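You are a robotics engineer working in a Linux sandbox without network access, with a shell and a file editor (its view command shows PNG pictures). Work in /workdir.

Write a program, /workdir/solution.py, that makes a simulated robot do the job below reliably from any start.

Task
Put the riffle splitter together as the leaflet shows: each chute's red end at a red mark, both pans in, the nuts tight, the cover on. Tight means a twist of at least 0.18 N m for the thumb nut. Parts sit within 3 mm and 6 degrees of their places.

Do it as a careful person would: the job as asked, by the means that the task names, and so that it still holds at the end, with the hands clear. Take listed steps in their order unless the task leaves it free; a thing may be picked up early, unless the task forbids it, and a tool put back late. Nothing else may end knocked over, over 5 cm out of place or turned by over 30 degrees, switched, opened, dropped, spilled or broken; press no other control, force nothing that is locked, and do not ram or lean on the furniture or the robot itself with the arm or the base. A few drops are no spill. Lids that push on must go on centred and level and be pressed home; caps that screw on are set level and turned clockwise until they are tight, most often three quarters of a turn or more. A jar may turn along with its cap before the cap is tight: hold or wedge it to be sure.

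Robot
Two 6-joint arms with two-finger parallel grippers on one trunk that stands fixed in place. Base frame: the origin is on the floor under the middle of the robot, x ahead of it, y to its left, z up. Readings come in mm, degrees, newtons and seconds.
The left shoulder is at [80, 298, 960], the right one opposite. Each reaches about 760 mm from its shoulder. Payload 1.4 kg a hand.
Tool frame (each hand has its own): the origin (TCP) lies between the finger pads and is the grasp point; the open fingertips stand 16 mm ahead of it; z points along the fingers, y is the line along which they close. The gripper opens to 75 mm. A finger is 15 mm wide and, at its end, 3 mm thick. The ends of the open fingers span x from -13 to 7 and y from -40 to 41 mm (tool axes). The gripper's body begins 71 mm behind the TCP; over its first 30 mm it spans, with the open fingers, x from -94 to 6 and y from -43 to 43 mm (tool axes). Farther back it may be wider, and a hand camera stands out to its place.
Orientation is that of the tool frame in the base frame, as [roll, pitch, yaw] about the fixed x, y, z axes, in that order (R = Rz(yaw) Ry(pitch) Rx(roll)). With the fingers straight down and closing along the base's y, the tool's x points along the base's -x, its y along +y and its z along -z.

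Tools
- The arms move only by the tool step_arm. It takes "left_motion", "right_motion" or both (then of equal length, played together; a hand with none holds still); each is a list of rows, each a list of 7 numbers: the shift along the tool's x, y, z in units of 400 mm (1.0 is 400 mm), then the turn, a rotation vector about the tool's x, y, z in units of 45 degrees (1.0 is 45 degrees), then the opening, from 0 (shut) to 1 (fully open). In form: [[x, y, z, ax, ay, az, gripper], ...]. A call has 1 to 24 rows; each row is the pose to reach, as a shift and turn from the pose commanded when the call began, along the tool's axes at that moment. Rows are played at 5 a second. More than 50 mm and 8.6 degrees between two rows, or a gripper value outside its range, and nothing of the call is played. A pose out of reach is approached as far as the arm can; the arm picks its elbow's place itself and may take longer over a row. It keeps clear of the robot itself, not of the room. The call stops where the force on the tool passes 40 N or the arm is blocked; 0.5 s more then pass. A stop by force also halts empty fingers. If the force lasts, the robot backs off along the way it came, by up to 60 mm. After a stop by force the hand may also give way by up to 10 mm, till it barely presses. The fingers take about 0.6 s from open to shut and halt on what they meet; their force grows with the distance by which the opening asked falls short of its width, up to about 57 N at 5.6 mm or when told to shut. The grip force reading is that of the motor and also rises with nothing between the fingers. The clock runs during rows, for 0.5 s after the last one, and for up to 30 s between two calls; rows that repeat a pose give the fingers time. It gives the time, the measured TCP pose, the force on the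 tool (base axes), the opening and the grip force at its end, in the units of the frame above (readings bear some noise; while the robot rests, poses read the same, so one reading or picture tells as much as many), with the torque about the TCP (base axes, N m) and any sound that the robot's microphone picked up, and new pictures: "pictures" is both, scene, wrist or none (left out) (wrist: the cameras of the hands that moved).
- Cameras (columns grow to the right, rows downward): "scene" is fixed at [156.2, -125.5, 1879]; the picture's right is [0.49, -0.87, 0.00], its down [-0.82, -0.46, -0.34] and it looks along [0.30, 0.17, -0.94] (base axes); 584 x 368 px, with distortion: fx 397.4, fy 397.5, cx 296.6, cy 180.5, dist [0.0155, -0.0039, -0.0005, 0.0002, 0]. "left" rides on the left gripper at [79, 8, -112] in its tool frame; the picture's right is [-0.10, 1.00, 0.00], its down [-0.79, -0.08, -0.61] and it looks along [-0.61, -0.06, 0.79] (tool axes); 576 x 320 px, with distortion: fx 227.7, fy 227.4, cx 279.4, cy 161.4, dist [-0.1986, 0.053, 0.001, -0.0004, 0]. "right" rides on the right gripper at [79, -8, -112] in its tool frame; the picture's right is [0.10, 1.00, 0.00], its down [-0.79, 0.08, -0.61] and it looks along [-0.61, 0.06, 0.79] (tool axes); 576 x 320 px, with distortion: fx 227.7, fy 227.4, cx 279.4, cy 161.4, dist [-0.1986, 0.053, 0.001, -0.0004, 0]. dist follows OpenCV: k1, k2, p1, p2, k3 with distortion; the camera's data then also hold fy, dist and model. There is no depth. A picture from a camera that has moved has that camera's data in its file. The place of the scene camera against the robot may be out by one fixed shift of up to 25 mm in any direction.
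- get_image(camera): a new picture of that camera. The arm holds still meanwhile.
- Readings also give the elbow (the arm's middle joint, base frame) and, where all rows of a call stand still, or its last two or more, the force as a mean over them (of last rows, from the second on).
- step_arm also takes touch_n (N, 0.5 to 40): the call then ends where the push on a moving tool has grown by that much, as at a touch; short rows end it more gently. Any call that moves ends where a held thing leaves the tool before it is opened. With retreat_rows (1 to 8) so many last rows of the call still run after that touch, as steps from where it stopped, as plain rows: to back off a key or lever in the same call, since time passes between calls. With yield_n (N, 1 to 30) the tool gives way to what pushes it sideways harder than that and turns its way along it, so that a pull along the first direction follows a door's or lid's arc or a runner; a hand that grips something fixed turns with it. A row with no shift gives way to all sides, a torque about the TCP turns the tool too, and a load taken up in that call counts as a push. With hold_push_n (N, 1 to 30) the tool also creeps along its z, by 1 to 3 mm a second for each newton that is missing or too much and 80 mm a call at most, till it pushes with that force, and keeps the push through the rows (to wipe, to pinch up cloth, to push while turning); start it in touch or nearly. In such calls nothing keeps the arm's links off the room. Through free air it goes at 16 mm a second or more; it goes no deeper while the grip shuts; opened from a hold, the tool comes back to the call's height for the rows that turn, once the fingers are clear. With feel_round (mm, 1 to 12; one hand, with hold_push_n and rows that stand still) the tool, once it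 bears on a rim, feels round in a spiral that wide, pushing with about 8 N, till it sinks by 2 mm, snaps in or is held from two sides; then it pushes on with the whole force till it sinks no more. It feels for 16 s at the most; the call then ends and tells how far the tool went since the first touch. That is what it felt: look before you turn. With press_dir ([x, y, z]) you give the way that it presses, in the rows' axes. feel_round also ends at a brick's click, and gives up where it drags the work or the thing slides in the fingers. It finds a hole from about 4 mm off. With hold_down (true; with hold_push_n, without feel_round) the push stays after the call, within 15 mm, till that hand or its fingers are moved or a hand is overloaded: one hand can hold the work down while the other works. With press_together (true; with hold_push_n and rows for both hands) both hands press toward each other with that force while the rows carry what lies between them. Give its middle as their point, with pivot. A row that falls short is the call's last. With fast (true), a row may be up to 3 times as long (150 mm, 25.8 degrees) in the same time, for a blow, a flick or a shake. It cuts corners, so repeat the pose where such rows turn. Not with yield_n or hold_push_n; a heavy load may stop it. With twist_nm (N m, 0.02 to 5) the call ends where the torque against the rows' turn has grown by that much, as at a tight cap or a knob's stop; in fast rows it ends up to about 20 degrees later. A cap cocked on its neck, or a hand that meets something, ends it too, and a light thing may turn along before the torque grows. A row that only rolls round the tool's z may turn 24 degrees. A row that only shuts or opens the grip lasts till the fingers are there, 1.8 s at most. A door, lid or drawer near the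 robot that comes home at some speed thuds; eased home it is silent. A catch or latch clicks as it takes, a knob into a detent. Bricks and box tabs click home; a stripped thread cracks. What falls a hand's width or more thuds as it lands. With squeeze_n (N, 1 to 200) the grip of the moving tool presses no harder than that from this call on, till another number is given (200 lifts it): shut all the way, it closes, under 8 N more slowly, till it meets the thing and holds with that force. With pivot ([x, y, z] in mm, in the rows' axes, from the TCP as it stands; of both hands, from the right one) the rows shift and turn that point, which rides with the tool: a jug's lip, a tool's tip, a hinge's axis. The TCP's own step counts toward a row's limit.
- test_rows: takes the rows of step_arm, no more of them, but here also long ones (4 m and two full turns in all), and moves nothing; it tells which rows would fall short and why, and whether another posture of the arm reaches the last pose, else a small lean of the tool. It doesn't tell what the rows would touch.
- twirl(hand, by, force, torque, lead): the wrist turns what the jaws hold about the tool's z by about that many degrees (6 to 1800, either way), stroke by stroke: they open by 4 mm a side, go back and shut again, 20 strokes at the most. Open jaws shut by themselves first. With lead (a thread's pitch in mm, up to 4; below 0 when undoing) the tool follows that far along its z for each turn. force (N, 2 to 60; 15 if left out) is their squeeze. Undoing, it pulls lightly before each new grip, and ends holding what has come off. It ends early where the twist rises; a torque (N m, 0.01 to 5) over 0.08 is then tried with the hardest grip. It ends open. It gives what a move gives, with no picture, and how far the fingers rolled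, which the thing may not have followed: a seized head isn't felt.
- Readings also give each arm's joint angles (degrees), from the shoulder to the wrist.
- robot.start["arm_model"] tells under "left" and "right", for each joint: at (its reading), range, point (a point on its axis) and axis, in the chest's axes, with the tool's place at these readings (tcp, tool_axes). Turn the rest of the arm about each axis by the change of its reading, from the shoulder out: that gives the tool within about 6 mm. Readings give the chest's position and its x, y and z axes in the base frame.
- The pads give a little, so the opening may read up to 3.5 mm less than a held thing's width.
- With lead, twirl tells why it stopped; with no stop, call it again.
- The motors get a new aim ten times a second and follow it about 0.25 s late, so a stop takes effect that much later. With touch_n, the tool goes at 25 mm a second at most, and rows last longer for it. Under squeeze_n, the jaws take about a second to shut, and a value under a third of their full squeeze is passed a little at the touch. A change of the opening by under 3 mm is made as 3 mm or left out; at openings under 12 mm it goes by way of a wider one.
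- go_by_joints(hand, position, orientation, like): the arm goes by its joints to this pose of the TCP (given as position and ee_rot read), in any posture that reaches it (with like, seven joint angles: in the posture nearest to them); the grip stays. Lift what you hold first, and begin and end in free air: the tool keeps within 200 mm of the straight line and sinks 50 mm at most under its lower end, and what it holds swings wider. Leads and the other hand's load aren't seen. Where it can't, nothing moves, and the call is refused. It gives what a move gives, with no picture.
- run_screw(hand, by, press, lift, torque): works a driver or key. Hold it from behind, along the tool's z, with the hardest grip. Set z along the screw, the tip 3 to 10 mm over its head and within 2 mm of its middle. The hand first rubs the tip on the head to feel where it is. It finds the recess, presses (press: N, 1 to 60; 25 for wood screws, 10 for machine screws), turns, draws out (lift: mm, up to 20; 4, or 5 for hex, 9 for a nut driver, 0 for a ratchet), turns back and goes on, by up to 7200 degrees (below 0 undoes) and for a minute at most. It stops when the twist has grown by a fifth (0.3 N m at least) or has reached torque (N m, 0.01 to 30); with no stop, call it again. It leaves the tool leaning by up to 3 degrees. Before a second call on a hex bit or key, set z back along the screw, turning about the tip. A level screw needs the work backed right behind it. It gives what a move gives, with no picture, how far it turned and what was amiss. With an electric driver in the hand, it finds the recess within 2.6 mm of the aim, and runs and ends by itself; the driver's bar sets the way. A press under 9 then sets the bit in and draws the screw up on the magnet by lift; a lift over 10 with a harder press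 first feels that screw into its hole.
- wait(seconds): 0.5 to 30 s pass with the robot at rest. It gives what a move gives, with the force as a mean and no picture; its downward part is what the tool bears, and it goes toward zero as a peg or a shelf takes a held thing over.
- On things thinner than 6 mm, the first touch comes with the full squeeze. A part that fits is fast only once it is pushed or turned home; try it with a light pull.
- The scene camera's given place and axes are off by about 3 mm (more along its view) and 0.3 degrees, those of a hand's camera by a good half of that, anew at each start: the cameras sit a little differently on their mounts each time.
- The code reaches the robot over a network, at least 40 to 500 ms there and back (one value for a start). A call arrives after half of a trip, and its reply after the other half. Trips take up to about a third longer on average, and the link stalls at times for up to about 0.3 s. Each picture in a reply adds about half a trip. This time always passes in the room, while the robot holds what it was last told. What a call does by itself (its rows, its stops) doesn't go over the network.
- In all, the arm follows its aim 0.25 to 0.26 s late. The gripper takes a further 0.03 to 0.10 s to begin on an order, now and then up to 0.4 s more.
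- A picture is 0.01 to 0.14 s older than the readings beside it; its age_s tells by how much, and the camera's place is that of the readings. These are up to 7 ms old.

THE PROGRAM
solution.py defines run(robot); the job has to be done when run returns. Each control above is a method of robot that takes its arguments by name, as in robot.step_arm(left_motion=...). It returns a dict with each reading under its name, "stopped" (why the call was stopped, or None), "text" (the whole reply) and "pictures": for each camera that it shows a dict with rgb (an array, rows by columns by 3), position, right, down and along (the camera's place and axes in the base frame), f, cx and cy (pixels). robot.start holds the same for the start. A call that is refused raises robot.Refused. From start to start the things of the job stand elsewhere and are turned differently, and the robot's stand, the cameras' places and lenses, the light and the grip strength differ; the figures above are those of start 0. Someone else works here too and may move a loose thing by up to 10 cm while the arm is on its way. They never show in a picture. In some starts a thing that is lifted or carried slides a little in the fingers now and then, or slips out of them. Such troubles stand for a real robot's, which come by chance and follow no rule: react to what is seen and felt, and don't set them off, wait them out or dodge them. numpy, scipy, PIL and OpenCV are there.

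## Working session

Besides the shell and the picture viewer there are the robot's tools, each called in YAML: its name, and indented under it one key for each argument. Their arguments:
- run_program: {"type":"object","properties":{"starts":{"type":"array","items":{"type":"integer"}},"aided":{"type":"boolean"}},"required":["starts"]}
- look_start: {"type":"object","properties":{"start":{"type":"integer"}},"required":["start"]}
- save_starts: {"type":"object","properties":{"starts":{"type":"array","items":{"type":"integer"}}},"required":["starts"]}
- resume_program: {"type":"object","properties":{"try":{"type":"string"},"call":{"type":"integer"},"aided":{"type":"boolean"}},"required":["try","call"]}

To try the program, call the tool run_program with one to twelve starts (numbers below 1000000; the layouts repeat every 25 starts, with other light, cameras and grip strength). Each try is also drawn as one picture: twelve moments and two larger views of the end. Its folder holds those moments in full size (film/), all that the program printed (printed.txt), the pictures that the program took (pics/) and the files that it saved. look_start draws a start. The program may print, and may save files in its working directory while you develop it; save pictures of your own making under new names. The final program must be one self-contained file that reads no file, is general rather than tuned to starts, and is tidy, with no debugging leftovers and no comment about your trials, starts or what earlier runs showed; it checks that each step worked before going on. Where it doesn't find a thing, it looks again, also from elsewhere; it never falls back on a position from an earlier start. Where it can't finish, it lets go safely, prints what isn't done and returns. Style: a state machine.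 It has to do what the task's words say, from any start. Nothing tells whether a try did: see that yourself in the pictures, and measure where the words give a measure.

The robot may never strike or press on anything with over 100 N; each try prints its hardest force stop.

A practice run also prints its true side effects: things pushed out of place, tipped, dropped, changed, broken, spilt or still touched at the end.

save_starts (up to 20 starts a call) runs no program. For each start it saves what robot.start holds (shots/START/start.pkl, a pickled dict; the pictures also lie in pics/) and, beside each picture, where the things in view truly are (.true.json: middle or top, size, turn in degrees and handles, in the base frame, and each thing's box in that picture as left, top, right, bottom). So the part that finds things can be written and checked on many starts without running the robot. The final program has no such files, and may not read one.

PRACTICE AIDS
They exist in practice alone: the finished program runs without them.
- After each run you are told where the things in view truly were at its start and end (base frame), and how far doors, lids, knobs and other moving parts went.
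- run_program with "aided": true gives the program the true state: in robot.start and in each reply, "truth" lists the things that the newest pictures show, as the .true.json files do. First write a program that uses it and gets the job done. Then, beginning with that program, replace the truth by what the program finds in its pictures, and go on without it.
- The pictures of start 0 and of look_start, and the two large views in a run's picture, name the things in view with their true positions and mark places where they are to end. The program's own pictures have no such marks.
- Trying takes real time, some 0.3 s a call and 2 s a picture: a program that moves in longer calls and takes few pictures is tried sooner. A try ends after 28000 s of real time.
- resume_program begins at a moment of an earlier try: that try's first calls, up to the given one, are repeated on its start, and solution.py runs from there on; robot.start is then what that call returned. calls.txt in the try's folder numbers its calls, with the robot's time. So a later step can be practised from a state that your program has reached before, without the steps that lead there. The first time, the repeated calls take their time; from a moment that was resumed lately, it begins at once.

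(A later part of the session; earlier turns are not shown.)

```bash
cd /workdir && for d in runs/024_start* runs/026_start*; do if grep -q "pushed" $d/log.txt; then echo "## $d"; grep -E "pushed|seat far|rear|front" $d/log.txt | sed -E 's/^\[([0-9]+) [0-9]+s [0-9]+r\]/\1/; s/ +/ /g; s/\[ /[/g; s/ \]/]/g' | uniq | head -13 | cut -c1-100; fi; done; ls runs/026_start522 runs/026_start522/film | head -40; grep -n "obstacles(" src/*.py
```

```text
## runs/024_start303
26 front [-1.8 -1. -1.1 -0.3 -0.6 1.9] 1.2
27 rear [-1.3 -1.5 -1.4 0. -0.4 0.2] 1.6 1.7
40 front [-0.9 -2.2 -5.8 -0.3 1.8 -1.7] 6.2
43 front [2.9 0.9 0.5 0.2 1.1 -2.1] -0.0
44 rear [2. -1.8 -0.7 -0.5 -0. -0.2] 0.6 13.3
46 seat far pan [-0.9 -76.1 6.4 -4.6 -1. 0.] 53 0.94 13.8
51 pushed 40 44.5 [-0.7 -44. 5.5 -3.5 -0.5 -0.4] 45 0.98
52 pushed 10 12.8 [0.1 -12.7 4.5 -3. -0.1 0.1] 29 0.97
53 pushed 0 1.6 [0.2 -1.9 0.1 0. -0. 0.1] 19 0.16
54 pushed -1.5 1.2 [-0.1 -1. -0.1 -0.2 0.1 0.] 20 1.0
55 pushed -3 -0.1 [-0.4 0.8 -0. -0.2 0.3 -0.3] 21 0.95
56 pushed -5 -0.8 [-0.6 1.5 -0.3 -0.1 0.2 -0.3] 21 0.95
59 seat far pan [-1.3 2.1 -0.2 0.4 0.1 -1.2] 38 1.0 0.5
## runs/024_start309
26 front [0.3 4.5 -5.3 0.8 1.5 2.1] 5.2
29 front [-0.1 1.2 -0.3 0. 1.4 2.2] 0.7
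30 rear [0.9 3.5 -1.9 0.4 -0. 0.4] 1.6 14.9
32 seat far pan [0.8 74.3 7. 4.2 -0.4 -1.] 53 0.92 13.4
36 pushed 40 44.9 [1.5 45.1 6.3 3.1 -0.6 -0.5] 38 0.87
37 pushed 10 13.4 [0.1 13. 4.8 2.6 -0.1 0.] 6 1.0
38 pushed 0 2.1 [0.5 1.9 4.5 2.6 -0. 0.] 14 1.0
39 pushed -1.5 1.4 [0.5 1.6 0.2 -0.1 0. 0.2] 13 0.92
40 pushed -3 -0.6 [0.4 -0.7 0.4 -0.2 -0. 0.2] 14 1.0
41 pushed -5 -0.7 [0.3 -0.9 0.4 -0.1 -0. 0.] 15 1.0
43 seat far pan [-0.2 -2.1 0.8 -0.2 -0.1 -0.5] 35 1.0 1.2
52 front [-2.2 2.7 -1.5 0.9 -1.1 -1.3] 1.6
53 rear [-0.9 -0.3 -1.2 -0.1 0.2 -0.3] 1.2 1.5
## runs/024_start311
27 front [-2.6 5. -0.7 -0. 1.3 1.2] 0.5
28 rear [-2.5 3.2 -1.7 0.5 -0. -0.2] 1.5 14.4
30 seat far pan [0.1 75. 7.4 4.1 -1. -0.8] 67 0.99 14.2
37 pushed 40 49.0 [0.1 48.4 5.5 3.5 -0. -0.] 10 1.0
38 pushed 10 18.4 [-0. 18.3 4.5 2.9 -0. -0.] 0 0.0
39 pushed 0 13.0 [0. 12.9 4.3 2.8 -0. 0.] 0 0.0
40 pushed -1.5 12.5 [-0. 12.4 4.3 2.8 -0. -0.] 0 0.0
41 pushed -3 11.6 [0. 11.5 4.3 2.8 -0. -0.] 0 0.0
42 pushed -5 6.4 [0. 6.3 4.2 2.7 -0. 0.] 0 0.0
44 seat far pan [1.4 6.7 5.3 2.9 0.1 -0.1] 34 1.0 9.8
49 pushed 0 4.5 [1.4 6. 4.7 2.6 -0.2 -0.6] 10 1.0
50 pushed -1.5 2.2 [-0.7 1.4 4.3 2.8 -0.1 0.4] 8 0.62
51 pushed -3 0.8 [1.2 0.9 0.5 0.2 0.2 -0.8] 13 0.77
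## runs/024_start312
25 front [-2. 1.3 -2.2 0.3 1.2 1.6] 2.5
26 rear [-1.7 -1.9 -0.9 0.1 0.5 -0.2] 1.3 15.2
28 seat far pan [0.2 79.5 7.7 4.4 -0.8 -0.8] 75 0.87 14.8
32 pushed 40 44.1 [0.9 43. 5.8 3.1 -0.2 -0.5] 37 0.92
33 pushed 10 13.1 [0. 13. 4.3 2.8 0. 0.] 3 0.0
34 pushed 0 4.0 [-0.3 3.6 4.2 2.3 -0.1 0.2] 11 1.0
35 pushed -1.5 -0.5 [-0.2 -0.5 -0.1 -0.2 -0. 0.2] 10 1.0
36 pushed -3 -0.5 [-0.1 -0.5 -0.1 -0.2 -0. 0.2] 11 1.0
37 pushed -5 -0.5 [-0.3 -0.9 0.1 -0.5 -0.1 0.2] 12 0.92
39 seat far pan [-0.3 -2.1 0.5 -0.4 -0. -0.5] 37 1.0 1.1
49 front [-1.9 0.7 -1.3 0.8 -1. -1.6] 1.5
50 rear [-0.6 -1.1 -1.1 -0.1 -0.2 -0.3] 1.2 1.4
## runs/024_start313
26 front [-2.2 -1.2 -2.9 -0.1 1. 1.6] 3.4
27 rear [-2.1 -1.1 -2. 0.2 -0.2 -0.1] 2.2 15.8
29 seat far pan [1.1 78.5 8. 4.4 -1. -0.3] 50 0.96 15.2
33 pushed 40 45.0 [1.4 44.5 6.4 3.2 -0.5 -0.4] 48 1.0
34 pushed 10 14.0 [1.2 15.5 5.5 2.7 -0.3 -0.4] 17 1.0
35 pushed 0 3.0 [0.6 3.5 4.7 2.9 -0.1 -0.3] 6 0.67
36 pushed -1.5 1.2 [0. 1.2 0. 0. 0. 0.] 3 0.0
37 pushed -3 -0.7 [0. -0.7 0. 0. 0. 0.] 0 0.0
38 pushed -5 -1.3 [0. -1.3 0. 0. 0. 0.] 0 0.0
41 seat far pan [1.3 -2. 0.8 -0.6 0.2 0.7] 38 1.0 1.7
49 front [-2.1 1.1 -0.4 -0.4 -0.3 1.6] 0.6
50 rear [-0.6 -1.5 -1.4 -0. -0.3 0.] 1.6 1.5
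## runs/024_start315
27 front [-1.3 -0.2 -0.5 0.3 1.1 1.3] 1.0
28 rear [-1.5 0.7 -1.3 0.2 0.3 -0.] 1.4 15.2
30 seat far pan [0.8 76.8 7.7 4.2 -0.7 -0.3] 68 0.9 14.4
35 pushed 40 40.3 [1. 40.9 6.2 3.3 -0.4 -0.7] 42 0.95
36 pushed 10 10.9 [1.2 12.4 4.8 3. -0.4 -0.7] 33 0.85
37 pushed 0 1.4 [0.7 1.4 0.9 0. -0. 0.] 24 0.96
38 pushed -1.5 0.9 [1.6 1. 0.9 0.1 0.4 -0.7] 28 0.71
39 pushed -3 1.0 [1.3 1.1 0.4 0.3 0.5 -0.8] 28 0.79
40 pushed -5 0.5 [-0. 0. 0.4 -0. 0.2 0.4] 25 1.0
43 seat far pan [0. -2.3 0.7 -0.7 -0. 0.4] 56 0.96 1.9
53 front [-1.7 1.5 -1.6 1. -1.2 -1.2] 1.9
54 rear [-1.3 -0.4 -1.1 -0. -0.2 -0.3] 1.2 1.3
## runs/024_start316
24 front [-1.9 0.5 -1. 0.2 1. 1.5] 1.3
25 rear [-2.5 0.6 -2.3 0.2 0.5 -0.1] 2.4 16.3
27 seat far pan [0.8 77.1 7.5 4.5 -0.1 -0.6] 53 0.98 14.4
31 pushed 40 46.3 [1.5 41.9 6.1 3.7 -0.5 -0.6] 50 0.92
32 pushed 10 15.3 [0.3 15.4 5.2 3.3 -0.2 -0.2] 14 0.93
33 pushed 0 3.9 [0. 3.8 4.1 2.7 -0. 0.] 3 0.0
34 pushed -1.5 1.2 [0.3 1.1 0.7 0.3 -0.1 -0.1] 4 0.75
35 pushed -3 1.0 [0.3 0.8 0.6 0.3 -0. -0.] 4 0.0
36 pushed -5 0.8 [0. 0.8 -0. 0. 0. 0.] 3 0.0
39 seat far pan [0.5 -1.1 1.3 0. -0. -0.6] 36 1.0 1.3
49 front [-1.9 -4.3 -1.5 -0.5 -0.5 1.1] 1.1
50 rear [-1.1 -1.1 -1. 0.2 -0.2 0.2] 1.2 1.7
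## runs/024_start317
24 front [-3.3 -3.5 -3.4 -0.1 1.4 1.4] 4.4
25 rear [-3. -2. -1.9 0.6 0.4 0.1] 2.3 14.8
27 seat far pan [1.4 79.7 7.2 5.7 -0.7 -0.3] 55 0.89 16.2
31 pushed 40 44.9 [0.8 45.3 6.1 3.5 -0.6 -0.4] 46 0.96
32 pushed 10 13.1 [1.1 14.4 5.4 2.8 -0.3 -0.4] 21 0.71
33 pushed 0 3.3 [0.4 3.4 4.9 3.1 -0.1 -0.2] 9 1.0
34 pushed -1.5 2.2 [0.2 2.1 4.3 2.8 -0. -0.1] 10 1.0
35 pushed -3 -0.4 [0.5 -0.3 0.9 0.5 -0.1 -0.2] 4 1.0
36 pushed -5 -1.1 [-0. -2. 0.6 0.5 -0.1 -0.] 6 1.0
39 seat far pan [1.1 -3. 1.6 0.1 0. 0.4] 39 0.87 1.8
51 front [-2. 0.8 -1.5 1.2 -1. -1.6] 1.7
52 rear [-0.3 0. -1.2 -0.2 0. -0.3] 1.2 1.7
## runs/024_start318
24 front [-2.3 -0.8 1.1 -0.7 0.9 1.1] -0.6
25 rear [-2.1 0.9 -1.9 0.3 0.3 -0.] 2.0 15.3
27 seat far pan [0.8 78. 7.9 4.7 -1.2 -0.8] 73 0.97 15.6
31 pushed 40 44.6 [2.3 45.1 6. 3.2 0.3 -1.1] 53 0.94
32 pushed 10 13.2 [0.7 14.1 4.8 2.8 -0.1 -0.2] 17 0.94
33 pushed 0 4.6 [0.2 4.4 4.6 2.9 -0.1 -0.1] 6 1.0
34 pushed -1.5 2.9 [0.2 2.8 4.3 2.8 -0. -0.1] 6 0.67
35 pushed -3 0.3 [0. 0.3 -0. 0. 0. 0.] 0 0.0
36 pushed -5 -0.3 [-0. -0.3 -0. 0. 0. 0.] 1 0.0
39 seat far pan [0.9 -2.3 0.4 -0.3 0.2 1.1] 36 0.97 1.0
48 front [-1.5 2.4 -0.8 0.3 -0.8 1.3] 1.5
49 rear [-1.4 -1.5 -1.6 -0.1 -0.3 0.3] 1.8 1.5
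## runs/024_start319
26 front [-0.1 3.1 -5.6 1.3 1.6 2.1] 5.8
28 front [-0.6 -0.5 -1. 0.5 2.1 2.1] 1.9
29 rear [-2.1 0.7 -1.1 0.3 0.7 0.1] 1.4 14.9
31 seat far pan [1.4 77.6 7.5 4.6 -0.6 -0.8] 76 0.87 14.7
35 pushed 40 44.7 [0.2 44.9 5.7 3.6 -0.3 -0.2] 39 0.95
36 pushed 10 13.4 [0.5 13.5 5.3 3.3 -0.2 -0.3] 19 0.84
37 pushed 0 3.2 [0.6 3.6 5. 3.1 -0.2 -0.3] 11 1.0
38 pushed -1.5 1.2 [0.4 0.9 0.8 0.5 -0.1 -0.2] 8 1.0
39 pushed -3 0.8 [0.1 0.1 0.6 0.5 -0. -0.] 8 0.88
40 pushed -5 0.1 [0.6 0.1 1. 0.5 -0.1 -0.3] 8 1.0
43 seat far pan [0.1 -0.7 1.9 0.3 -0.4 -0.6] 40 1.0 2.5
52 front [-4.9 0.9 -1.5 0.9 -0.7 -1.8] 1.6
53 rear [-0.1 -0.2 -1. -0. 0.3 -0.2] 1.1 1.1
## runs/024_start320
26 front [-0.4 -1. -2.2 0.1 1. 1.5] 2.7
27 rear [-4.8 0.6 -6.9 0.6 0.9 -0.1] 7.3 19.7
29 seat far pan [1.2 76.8 7.4 3.2 0.6 -1.2] 56 0.77 12.5
33 pushed 40 44.7 [1.2 46.7 6.4 3.6 -0.3 -0.5] 53 0.51
34 pushed 10 13.2 [0. 13.6 4. 2.5 -0.1 -0.] 21 0.43
35 pushed 0 3.1 [0.8 3.9 5. 2.8 -0.2 -0.3] 14 0.93
36 pushed -1.5 1.5 [0.1 1.8 -0. -0. -0. -0.1] 8 0.25
37 pushed -3 -0.3 [1.1 0.8 1. 0.3 -0.1 -0.4] 6 1.0
38 pushed -5 -1.5 [0.6 -1.2 0.7 0.3 -0.1 -0.3] 5 1.0
41 seat far pan [2. -1.9 1.1 -0.1 0.1 0.] 38 1.0 1.4
50 front [-1.8 3.6 -1.8 1. -0.8 -1.1] 1.6
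51 rear [-1.2 1.1 -0.9 0. 0.2 -0.1] 1.1 1.0
## runs/024_start321
26 front [-1.2 -0.2 1.4 -0.3 1. 1.5] -0.9
27 rear [-1.5 -0.8 -1.6 0.2 0.1 -0.2] 1.7 15.5
29 seat far pan [1.2 78.4 7.5 4.4 -0.7 -0.3] 57 0.91 14.6
33 pushed 40 46.1 [1.2 46.4 5.7 3.5 -0. -0.7] 54 0.93
34 pushed 10 14.3 [1.1 15.2 5.4 2.4 -0.2 -0.3] 25 1.0
35 pushed 0 3.4 [0.1 3.5 4.1 2.7 0. -0.1] 16 1.0
36 pushed -1.5 2.1 [0.2 2.3 4.2 2.7 -0.1 -0.1] 16 1.0
37 pushed -3 1.0 [-0.1 1.1 -0.2 -0.1 0. 0.] 13 0.31
38 pushed -5 -1.5 [0.5 -0.9 0.4 0. -0.1 -0.2] 12 0.92
41 seat far pan [1.2 -1.4 0.9 -0.5 -0.1 -0.2] 37 0.97 1.6
51 front [-2.3 -1.6 -1.3 -0.4 -0.7 1.6] 1.3
52 rear [-1. -1.7 -1.6 -0.2 -0.2 -0.] 1.7 1.2
## runs/026_start500
26 front [-5.9 0.2 -4.8 -0.5 2.5 1.2] 5.9
29 front [-1.5 -3.4 2.4 -0.5 0.8 1.6] -1.6
30 rear [-2.7 -0.2 0.7 0.1 -0.1 -0.2] -0.6 13.4
32 seat far pan [0.7 78.3 7.5 3.9 -0.4 -0.8] 71 0.94 13.6
36 pushed 40 46.1 [1. 45.1 6.1 3.4 -0.5 -0.6] 45 0.91
37 pushed 10 14.2 [0.5 14.4 5.1 2.8 0. 0.] 16 1.0
38 pushed 0 3.0 [0. 2.9 4.1 2.7 -0. -0.] 4 1.0
39 pushed -1.5 1.2 [0. 1.2 -0. 0. 0. 0.] 1 0.0
40 pushed -3 0.3 [0. 0.3 -0. 0. 0. 0.] 2 0.0
41 pushed -5 -1.0 [0. -1. -0. 0. 0. 0.] 2 0.0
44 seat far pan [0.1 -2.1 0.4 -0.3 0.1 -0.3] 36 0.97 0.9
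54 front [-0.4 1.6 -1. -0.2 -0.5 1.7] 1.3
55 rear [2. -1.7 -2.4 -0.4 -0.1 -0.9] 2.5 1.4
## runs/026_start501
37 front [-2.2 2.7 -1.5 0.1 1.5 1.] 1.8
38 rear [-2.1 1.4 -1.3 0.5 0.7 -0.1] 1.5 14.5
40 seat far pan [1. 76.2 6.8 4.7 -0.2 -0.5] 43 0.88 14.0
44 pushed 40 45.2 [0.6 46.5 5.7 3.5 -0.3 -0.4] 40 1.0
45 pushed 10 15.0 [1.1 16.8 5.2 2.7 -0.4 -0.6] 15 0.93
46 pushed 0 4.6 [0.2 4.5 4.4 2.9 -0. -0.1] 4 0.75
47 pushed -1.5 2.6 [0. 2.5 4.1 2.7 -0. 0.] 2 0.0
48 pushed -3 -0.2 [-0. -0.2 0. 0. 0. 0.] 0 0.0
49 pushed -5 -1.7 [0. -1.7 0. 0. 0. 0.] 1 0.0
52 seat far pan [0.8 -2.9 0.8 -0.7 0.2 0.6] 39 0.95 2.0
65 front [-2. 1. -1.3 1.1 -0.9 -1.4] 1.5
66 rear [-1.5 0.6 -1. -0.1 -0.3 -0.8] 1.2 1.5
## runs/026_start502
29 front [-1.3 5.1 -4.7 0.7 1.3 1.6] 4.5
30 rear [-0.7 2.9 -1.5 0.5 -0.3 0.] 1.4 14.2
32 seat far pan [-0.3 75.8 7.7 4.3 -0.9 -1.] 78 0.95 14.7
37 pushed 40 41.9 [1.1 40.7 6.6 3.3 -0.2 -0.3] 50 0.96
38 pushed 10 12.6 [1. 13.5 5.4 2.8 -0.4 -0.2] 34 0.94
39 pushed 0 2.0 [0.1 4. 2.3 0.7 -0.2 0.1] 26 0.69
40 pushed -1.5 2.0 [1.3 1.8 1.2 -0.1 0.4 -0.1] 27 1.0
41 pushed -3 1.8 [1.1 1.6 1. 0. 0.4 -0.1] 27 1.0
42 pushed -5 1.6 [0.7 1.2 1. 0.1 0.2 0.1] 33 0.97
46 seat far pan [-0.1 -1. 2.5 0.1 -0.1 -0.5] 71 0.92 2.6
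58 front [-1.6 2. -1.7 0.9 -1.2 -1.4] 1.9
59 rear [-1.5 0.1 -1. -0.1 0.1 -0.4] 1.0 1.2
## runs/026_start504
31 front [-2.4 -1.4 -0.7 0.8 -0.9 -1.6] 1.2
32 rear [0.3 1. -1. -0.1 0.2 0.1] 1.1 1.5
62 front [3. -0. -1. -0.3 1. -2.1] 1.4
63 rear [2.7 -0.1 -0.6 -0.1 -0.5 -0.2] 0.8 14.9
65 seat far pan [-0.6 -77.6 6.4 -4.5 -1.2 -0.1] 51 0.9 13.8
71 pushed 40 43.7 [-0.7 -43.8 5.2 -3.4 -1.2 -0.3] 40 0.98
72 pushed 10 11.3 [0.2 -12.1 3.8 -2.7 -0.3 0.3] 21 1.0
73 pushed 0 2.1 [0.2 -2.5 4. -2.5 -0.2 0.1] 13 1.0
74 pushed -1.5 1.0 [-0.3 -0.9 -0.5 0.1 -0.1 -0.] 11 1.0
75 pushed -3 -0.1 [-0. -0.2 -0.2 0.2 0. -0.] 7 1.0
76 pushed -5 -0.1 [-0.9 1.2 -0.8 0.1 0.1 -0.3] 9 1.0
80 seat far pan [-1.3 1.5 -0.7 -0.1 -0.1 -0.5] 4 1.0 -0.6
## runs/026_start505
25 front [-1.3 -2.1 -0.7 0.1 1.4 1.8] 1.6
26 rear [-1. -1.1 -2.6 0.7 0.5 0.] 2.9 15.2
28 seat far pan [0.9 78.5 7.6 4.4 -0.5 -0.8] 52 0.96 14.5
32 pushed 40 46.1 [1.1 45.5 6.5 3.2 -0.5 -0.5] 46 0.98
33 pushed 10 13.9 [0.6 14.9 5.1 3. -0.2 -0.3] 11 1.0
34 pushed 0 2.8 [0.6 3.5 4.9 2.7 -0.3 -0.2] 4 1.0
35 pushed -1.5 2.1 [0.6 3.1 4.7 2.5 -0.4 -0.3] 6 1.0
36 pushed -3 -0.3 [0.6 0.9 0.6 -0.1 -0.3 -0.3] 7 0.86
37 pushed -5 -0.8 [0.6 0.1 0.6 0.1 -0.3 -0.3] 6 0.83
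40 seat far pan [0.3 -1. 1. 0.3 -0.4 -1.4] 32 1.0 1.6
52 front [-2.1 0.3 -0.8 -0.2 -0.7 1.7] 1.1
53 rear [-1.9 -1.6 -1. 0. -0.2 0.2] 1.1 1.2
## runs/026_start506
25 front [-1.3 1. -3.8 0.7 1. 1.3] 4.0
26 rear [-1.5 0.6 -1.7 0.4 0.4 0.] 1.9 15.1
28 seat far pan [0.7 76.9 6.9 4.7 -0.8 -0.3] 57 0.91 14.4
32 pushed 40 44.5 [1.7 43.6 6. 3.1 -0.3 -1.1] 58 0.91
33 pushed 10 12.7 [1. 14.4 4.9 2.6 -0.1 -0.3] 19 0.79
34 pushed 0 3.2 [-0. 3.1 4.1 2.7 0. 0.] 2 0.0
35 pushed -1.5 0.2 [-0. 0.2 0. 0. 0. 0.] 0 0.0
36 pushed -3 0.2 [-0. 0.2 0. 0. 0. 0.] 0 0.0
37 pushed -5 -0.8 [-0. -0.8 0. 0. 0. 0.] 0 0.0
40 seat far pan [-0.6 -2.5 1.7 -0.5 -0.3 -0.4] 56 0.91 2.6
52 front [-1.7 1.3 -1.4 0.9 -0.8 -1.3] 1.5
53 rear [-0.1 -0.1 -1.1 -0.1 -0.2 -0.1] 1.2 1.5
## runs/026_start507
26 front [-0. 3.1 -4.1 0.6 1.2 1.6] 4.1
27 rear [-0.6 0.2 -1.1 0.4 -0.5 -0.2] 1.3 14.4
29 seat far pan [0.4 77.4 7.1 4.3 -0.7 -0.4] 54 0.98 14.1
34 pushed 40 48.9 [-0.1 50.6 5.7 4. -0.1 0.8] 35 1.0
35 pushed 10 16.9 [0.7 18. 4.8 2.9 -0. 0.7] 39 1.0
36 pushed 0 6.3 [0.3 6.5 4.6 2.8 -0. 0.1] 28 0.96
37 pushed -1.5 5.9 [0.3 6.1 4.6 2.8 -0. 0.] 28 1.0
38 pushed -3 4.9 [0.3 5.2 4.6 2.8 -0. 0.1] 28 0.93
39 pushed -5 -0.1 [0.1 -0.1 0.1 -0.2 0. 0.2] 27 0.81
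41 seat far pan [1.7 1. -0.6 -0.3 0.5 0.3] 34 1.0 0.1
54 front [-2. 0.6 -1.3 1. -1.3 -1.4] 1.8
55 rear [-0.9 -0.1 -0.8 -0.3 0.4 -0.5] 1.0 1.8
## runs/026_start508
25 front [-1.3 2.7 -5.8 0.7 1.1 2.] 5.8
28 front [-1.1 -1.2 0.3 -0.2 0.9 1.7] 0.2
29 rear [-1. 1.6 -0.5 0.4 0.6 -0.] 0.7 14.0
31 seat far pan [0.3 76.3 6.7 4.4 -0.3 -0.4] 69 0.88 13.5
35 pushed 40 45.3 [1.8 45. 5.6 3.3 -0.4 -1.1] 57 0.89
36 pushed 10 13.7 [0.2 13.6 4.6 2.9 0. 0.] 15 0.87
37 pushed 0 3.0 [-0. 2.9 4.1 2.7 -0. -0.] 2 0.0
38 pushed -1.5 0.4 [0. 0.4 0. 0. 0. 0.] 1 0.0
39 pushed -3 0.2 [0. 0.2 0. 0. 0. 0.] 0 0.0
40 pushed -5 -0.2 [0. -0.2 0. 0. 0. 0.] 0 0.0
43 seat far pan [0.5 -1.8 1. -0.4 0.2 0.5] 38 1.0 1.7
52 front [-2.4 -0.8 -0.9 -0.4 -0.9 1.5] 1.1
53 rear [-0.6 -1.8 -1. 0.1 -0.3 0.1] 1.2 1.5
## runs/026_start510
26 front [-0.8 2.4 -0.9 0.1 1.6 1.7] 1.2
27 rear [-1.1 0.1 -0.6 0.2 0.1 -0.2] 0.6 14.2
29 seat far pan [-0. 77.5 7.8 4.5 -1. -0.5] 69 0.93 15.1
33 pushed 40 43.2 [1.6 43.5 6.3 3. -0.2 -0.7] 35 0.97
34 pushed 10 12.2 [-0. 12.1 4.3 2.8 -0. 0.] 2 0.0
35 pushed 0 1.5 [-0.5 1.5 -0.4 0.5 -0. -0.5] 10 0.9
36 pushed -1.5 0.0 [0. 0. 0. -0. 0. 0.] 11 1.0
37 pushed -3 -1.2 [0.3 -1.2 0.2 -0.1 0. 0.1] 11 0.73
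38 pushed -5 -1.2 [-0. -1.2 -0. 0. 0. 0.] 0 0.0
40 seat far pan [0.3 -1.6 0.4 -0. 0.1 -0.4] 34 1.0 0.4
50 front [-1.6 2.1 -1.5 1. -1. -1.5] 1.7
51 rear [-1. 0.2 -1. -0. -0.2 -0.4] 1.1 1.2
## runs/026_start514
40 front [-1.1 1.2 -2. 0.2 1.2 1.7] 2.3
41 rear [-1.4 -2. -0.9 0. 0.1 -0.1] 1.1 15.4
43 seat far pan [0.6 80.2 7.1 4.1 -0.1 -0.6] 69 0.97 13.4
47 pushed 40 47.6 [1.5 46.9 6.4 3.5 -0.8 -0.9] 57 0.86
48 pushed 10 15.2 [0.4 15.1 5.5 2.9 -0.5 -0.4] 14 0.86
49 pushed 0 3.7 [0. 3.6 4.1 2.7 -0. 0.] 2 0.0
50 pushed -1.5 3.6 [0.2 3.9 4.3 2.6 -0.1 -0.1] 4 0.25
51 pushed -3 2.8 [0.4 3.4 4.6 2.6 -0.3 -0.2] 4 1.0
52 pushed -5 -0.3 [0.4 -0. 0.6 0.2 -0.1 -0.1] 5 0.8
55 seat far pan [1.1 -1.5 0.6 -0.4 -0.2 -0.7] 39 1.0 1.4
65 front [-1.5 -0.2 -0.9 -0.5 -0.6 1.3] 1.1
66 rear [-0.1 -1.9 -1.5 -0. -0.4 -0.3] 1.7 1.6
## runs/026_start522
28 front [-1.6 -1.4 0.7 -0.7 1.1 0.7] 0.0
29 rear [-8.3 0.5 -6.4 0.7 1.3 -0.5] 7.0 19.3
31 seat far pan [1.4 77.4 7.6 3.7 0.6 -0.8] 51 0.76 13.5
35 pushed 40 42.4 [0.4 42.3 6.1 3.2 0.2 0.] 42 0.55
36 pushed 10 13.2 [0.6 14.1 4.8 2.7 -0.2 -0.2] 21 0.48
37 pushed 0 3.2 [0.6 3.6 5. 2.9 -0.2 -0.2] 12 0.58
38 pushed -1.5 0.7 [-0.1 0.6 -0.1 -0. 0. 0.] 10 0.5
39 pushed -3 0.1 [-0. 0.5 -0.4 -0.3 0. 0.] 8 0.75
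40 pushed -5 -0.7 [-0.1 -0.7 -0.2 -0.1 0. 0.1] 8 0.5
43 seat far pan [5.8 -1.4 5.5 -1.5 -1.5 2.6] 41 0.95 8.5
44 seat far pan [5.1 -0.4 6.6 -0.8 -1. 2.4] 38 1.0 8.3
54 front [-2. 0.5 -0.8 -0.3 -0.9 1.7] 1.2
55 rear [-1.9 -1.8 -1.1 0.3 0.1 0.4] 1.1 2.1
## runs/026_start523
38 front [-0.5 4.7 -4.7 0.8 1.7 1.8] 4.8
39 rear [-0.9 2.4 -2. 0.5 0.2 0.1] 1.9 14.9
41 seat far pan [0.7 75. 6.9 4.3 -0.3 -0.5] 57 0.95 13.5
48 pushed 40 48.2 [0.2 46.4 5.4 3.8 0. -0.1] 8 1.0
49 pushed 10 19.6 [0. 19.4 4.5 3. 0. -0.] 0 0.0
50 pushed 0 7.5 [0. 7.3 4.2 2.8 0. -0.] 6 0.67
51 pushed -1.5 2.8 [-0. 2.6 4. 2.7 -0. 0.] 5 0.6
52 pushed -3 2.5 [-0.1 2.6 4. 2.7 -0. 0.] 7 0.71
53 pushed -5 2.5 [-0.1 2.5 4. 2.8 -0. 0.] 7 0.71
55 seat far pan [1.4 2.7 5.4 3.2 -0. 0.1] 30 1.0 10.2
63 pushed 0 1.8 [-0. 1.8 0. 0. 0. 0.] 2 0.0
64 pushed -1.5 1.8 [0. 1.8 0. 0. 0. 0.] 2 0.0
65 pushed -3 1.7 [0. 1.7 0. 0. 0. 0.] 0 0.0
runs/026_start522:
calls.txt
film
film.png
log.txt
obs
pics
printed.txt
solution.py
state.pkl
states
tape.pkl

runs/026_start522/film:
00_0s.png
01_13s.png
02_34s.png
03_51s.png
04_71s.png
05_91s.png
06_110s.png
07_135s.png
08_169s.png
09_193s.png
10_239s.png
11_297s.png
src/h_arm.py:165:    def obstacles(self, *without):
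src/h_arm.py:199:        obstacles, width = self.obstacles(), max(width, self.width)
src/h_arm.py:237:        obstacles = self.obstacles()
src/m_job.py:228:            if not arm.parked and clearance(arm.pieces(arm.where(), arm.width), arm.obstacles(), 12) < 12:
```

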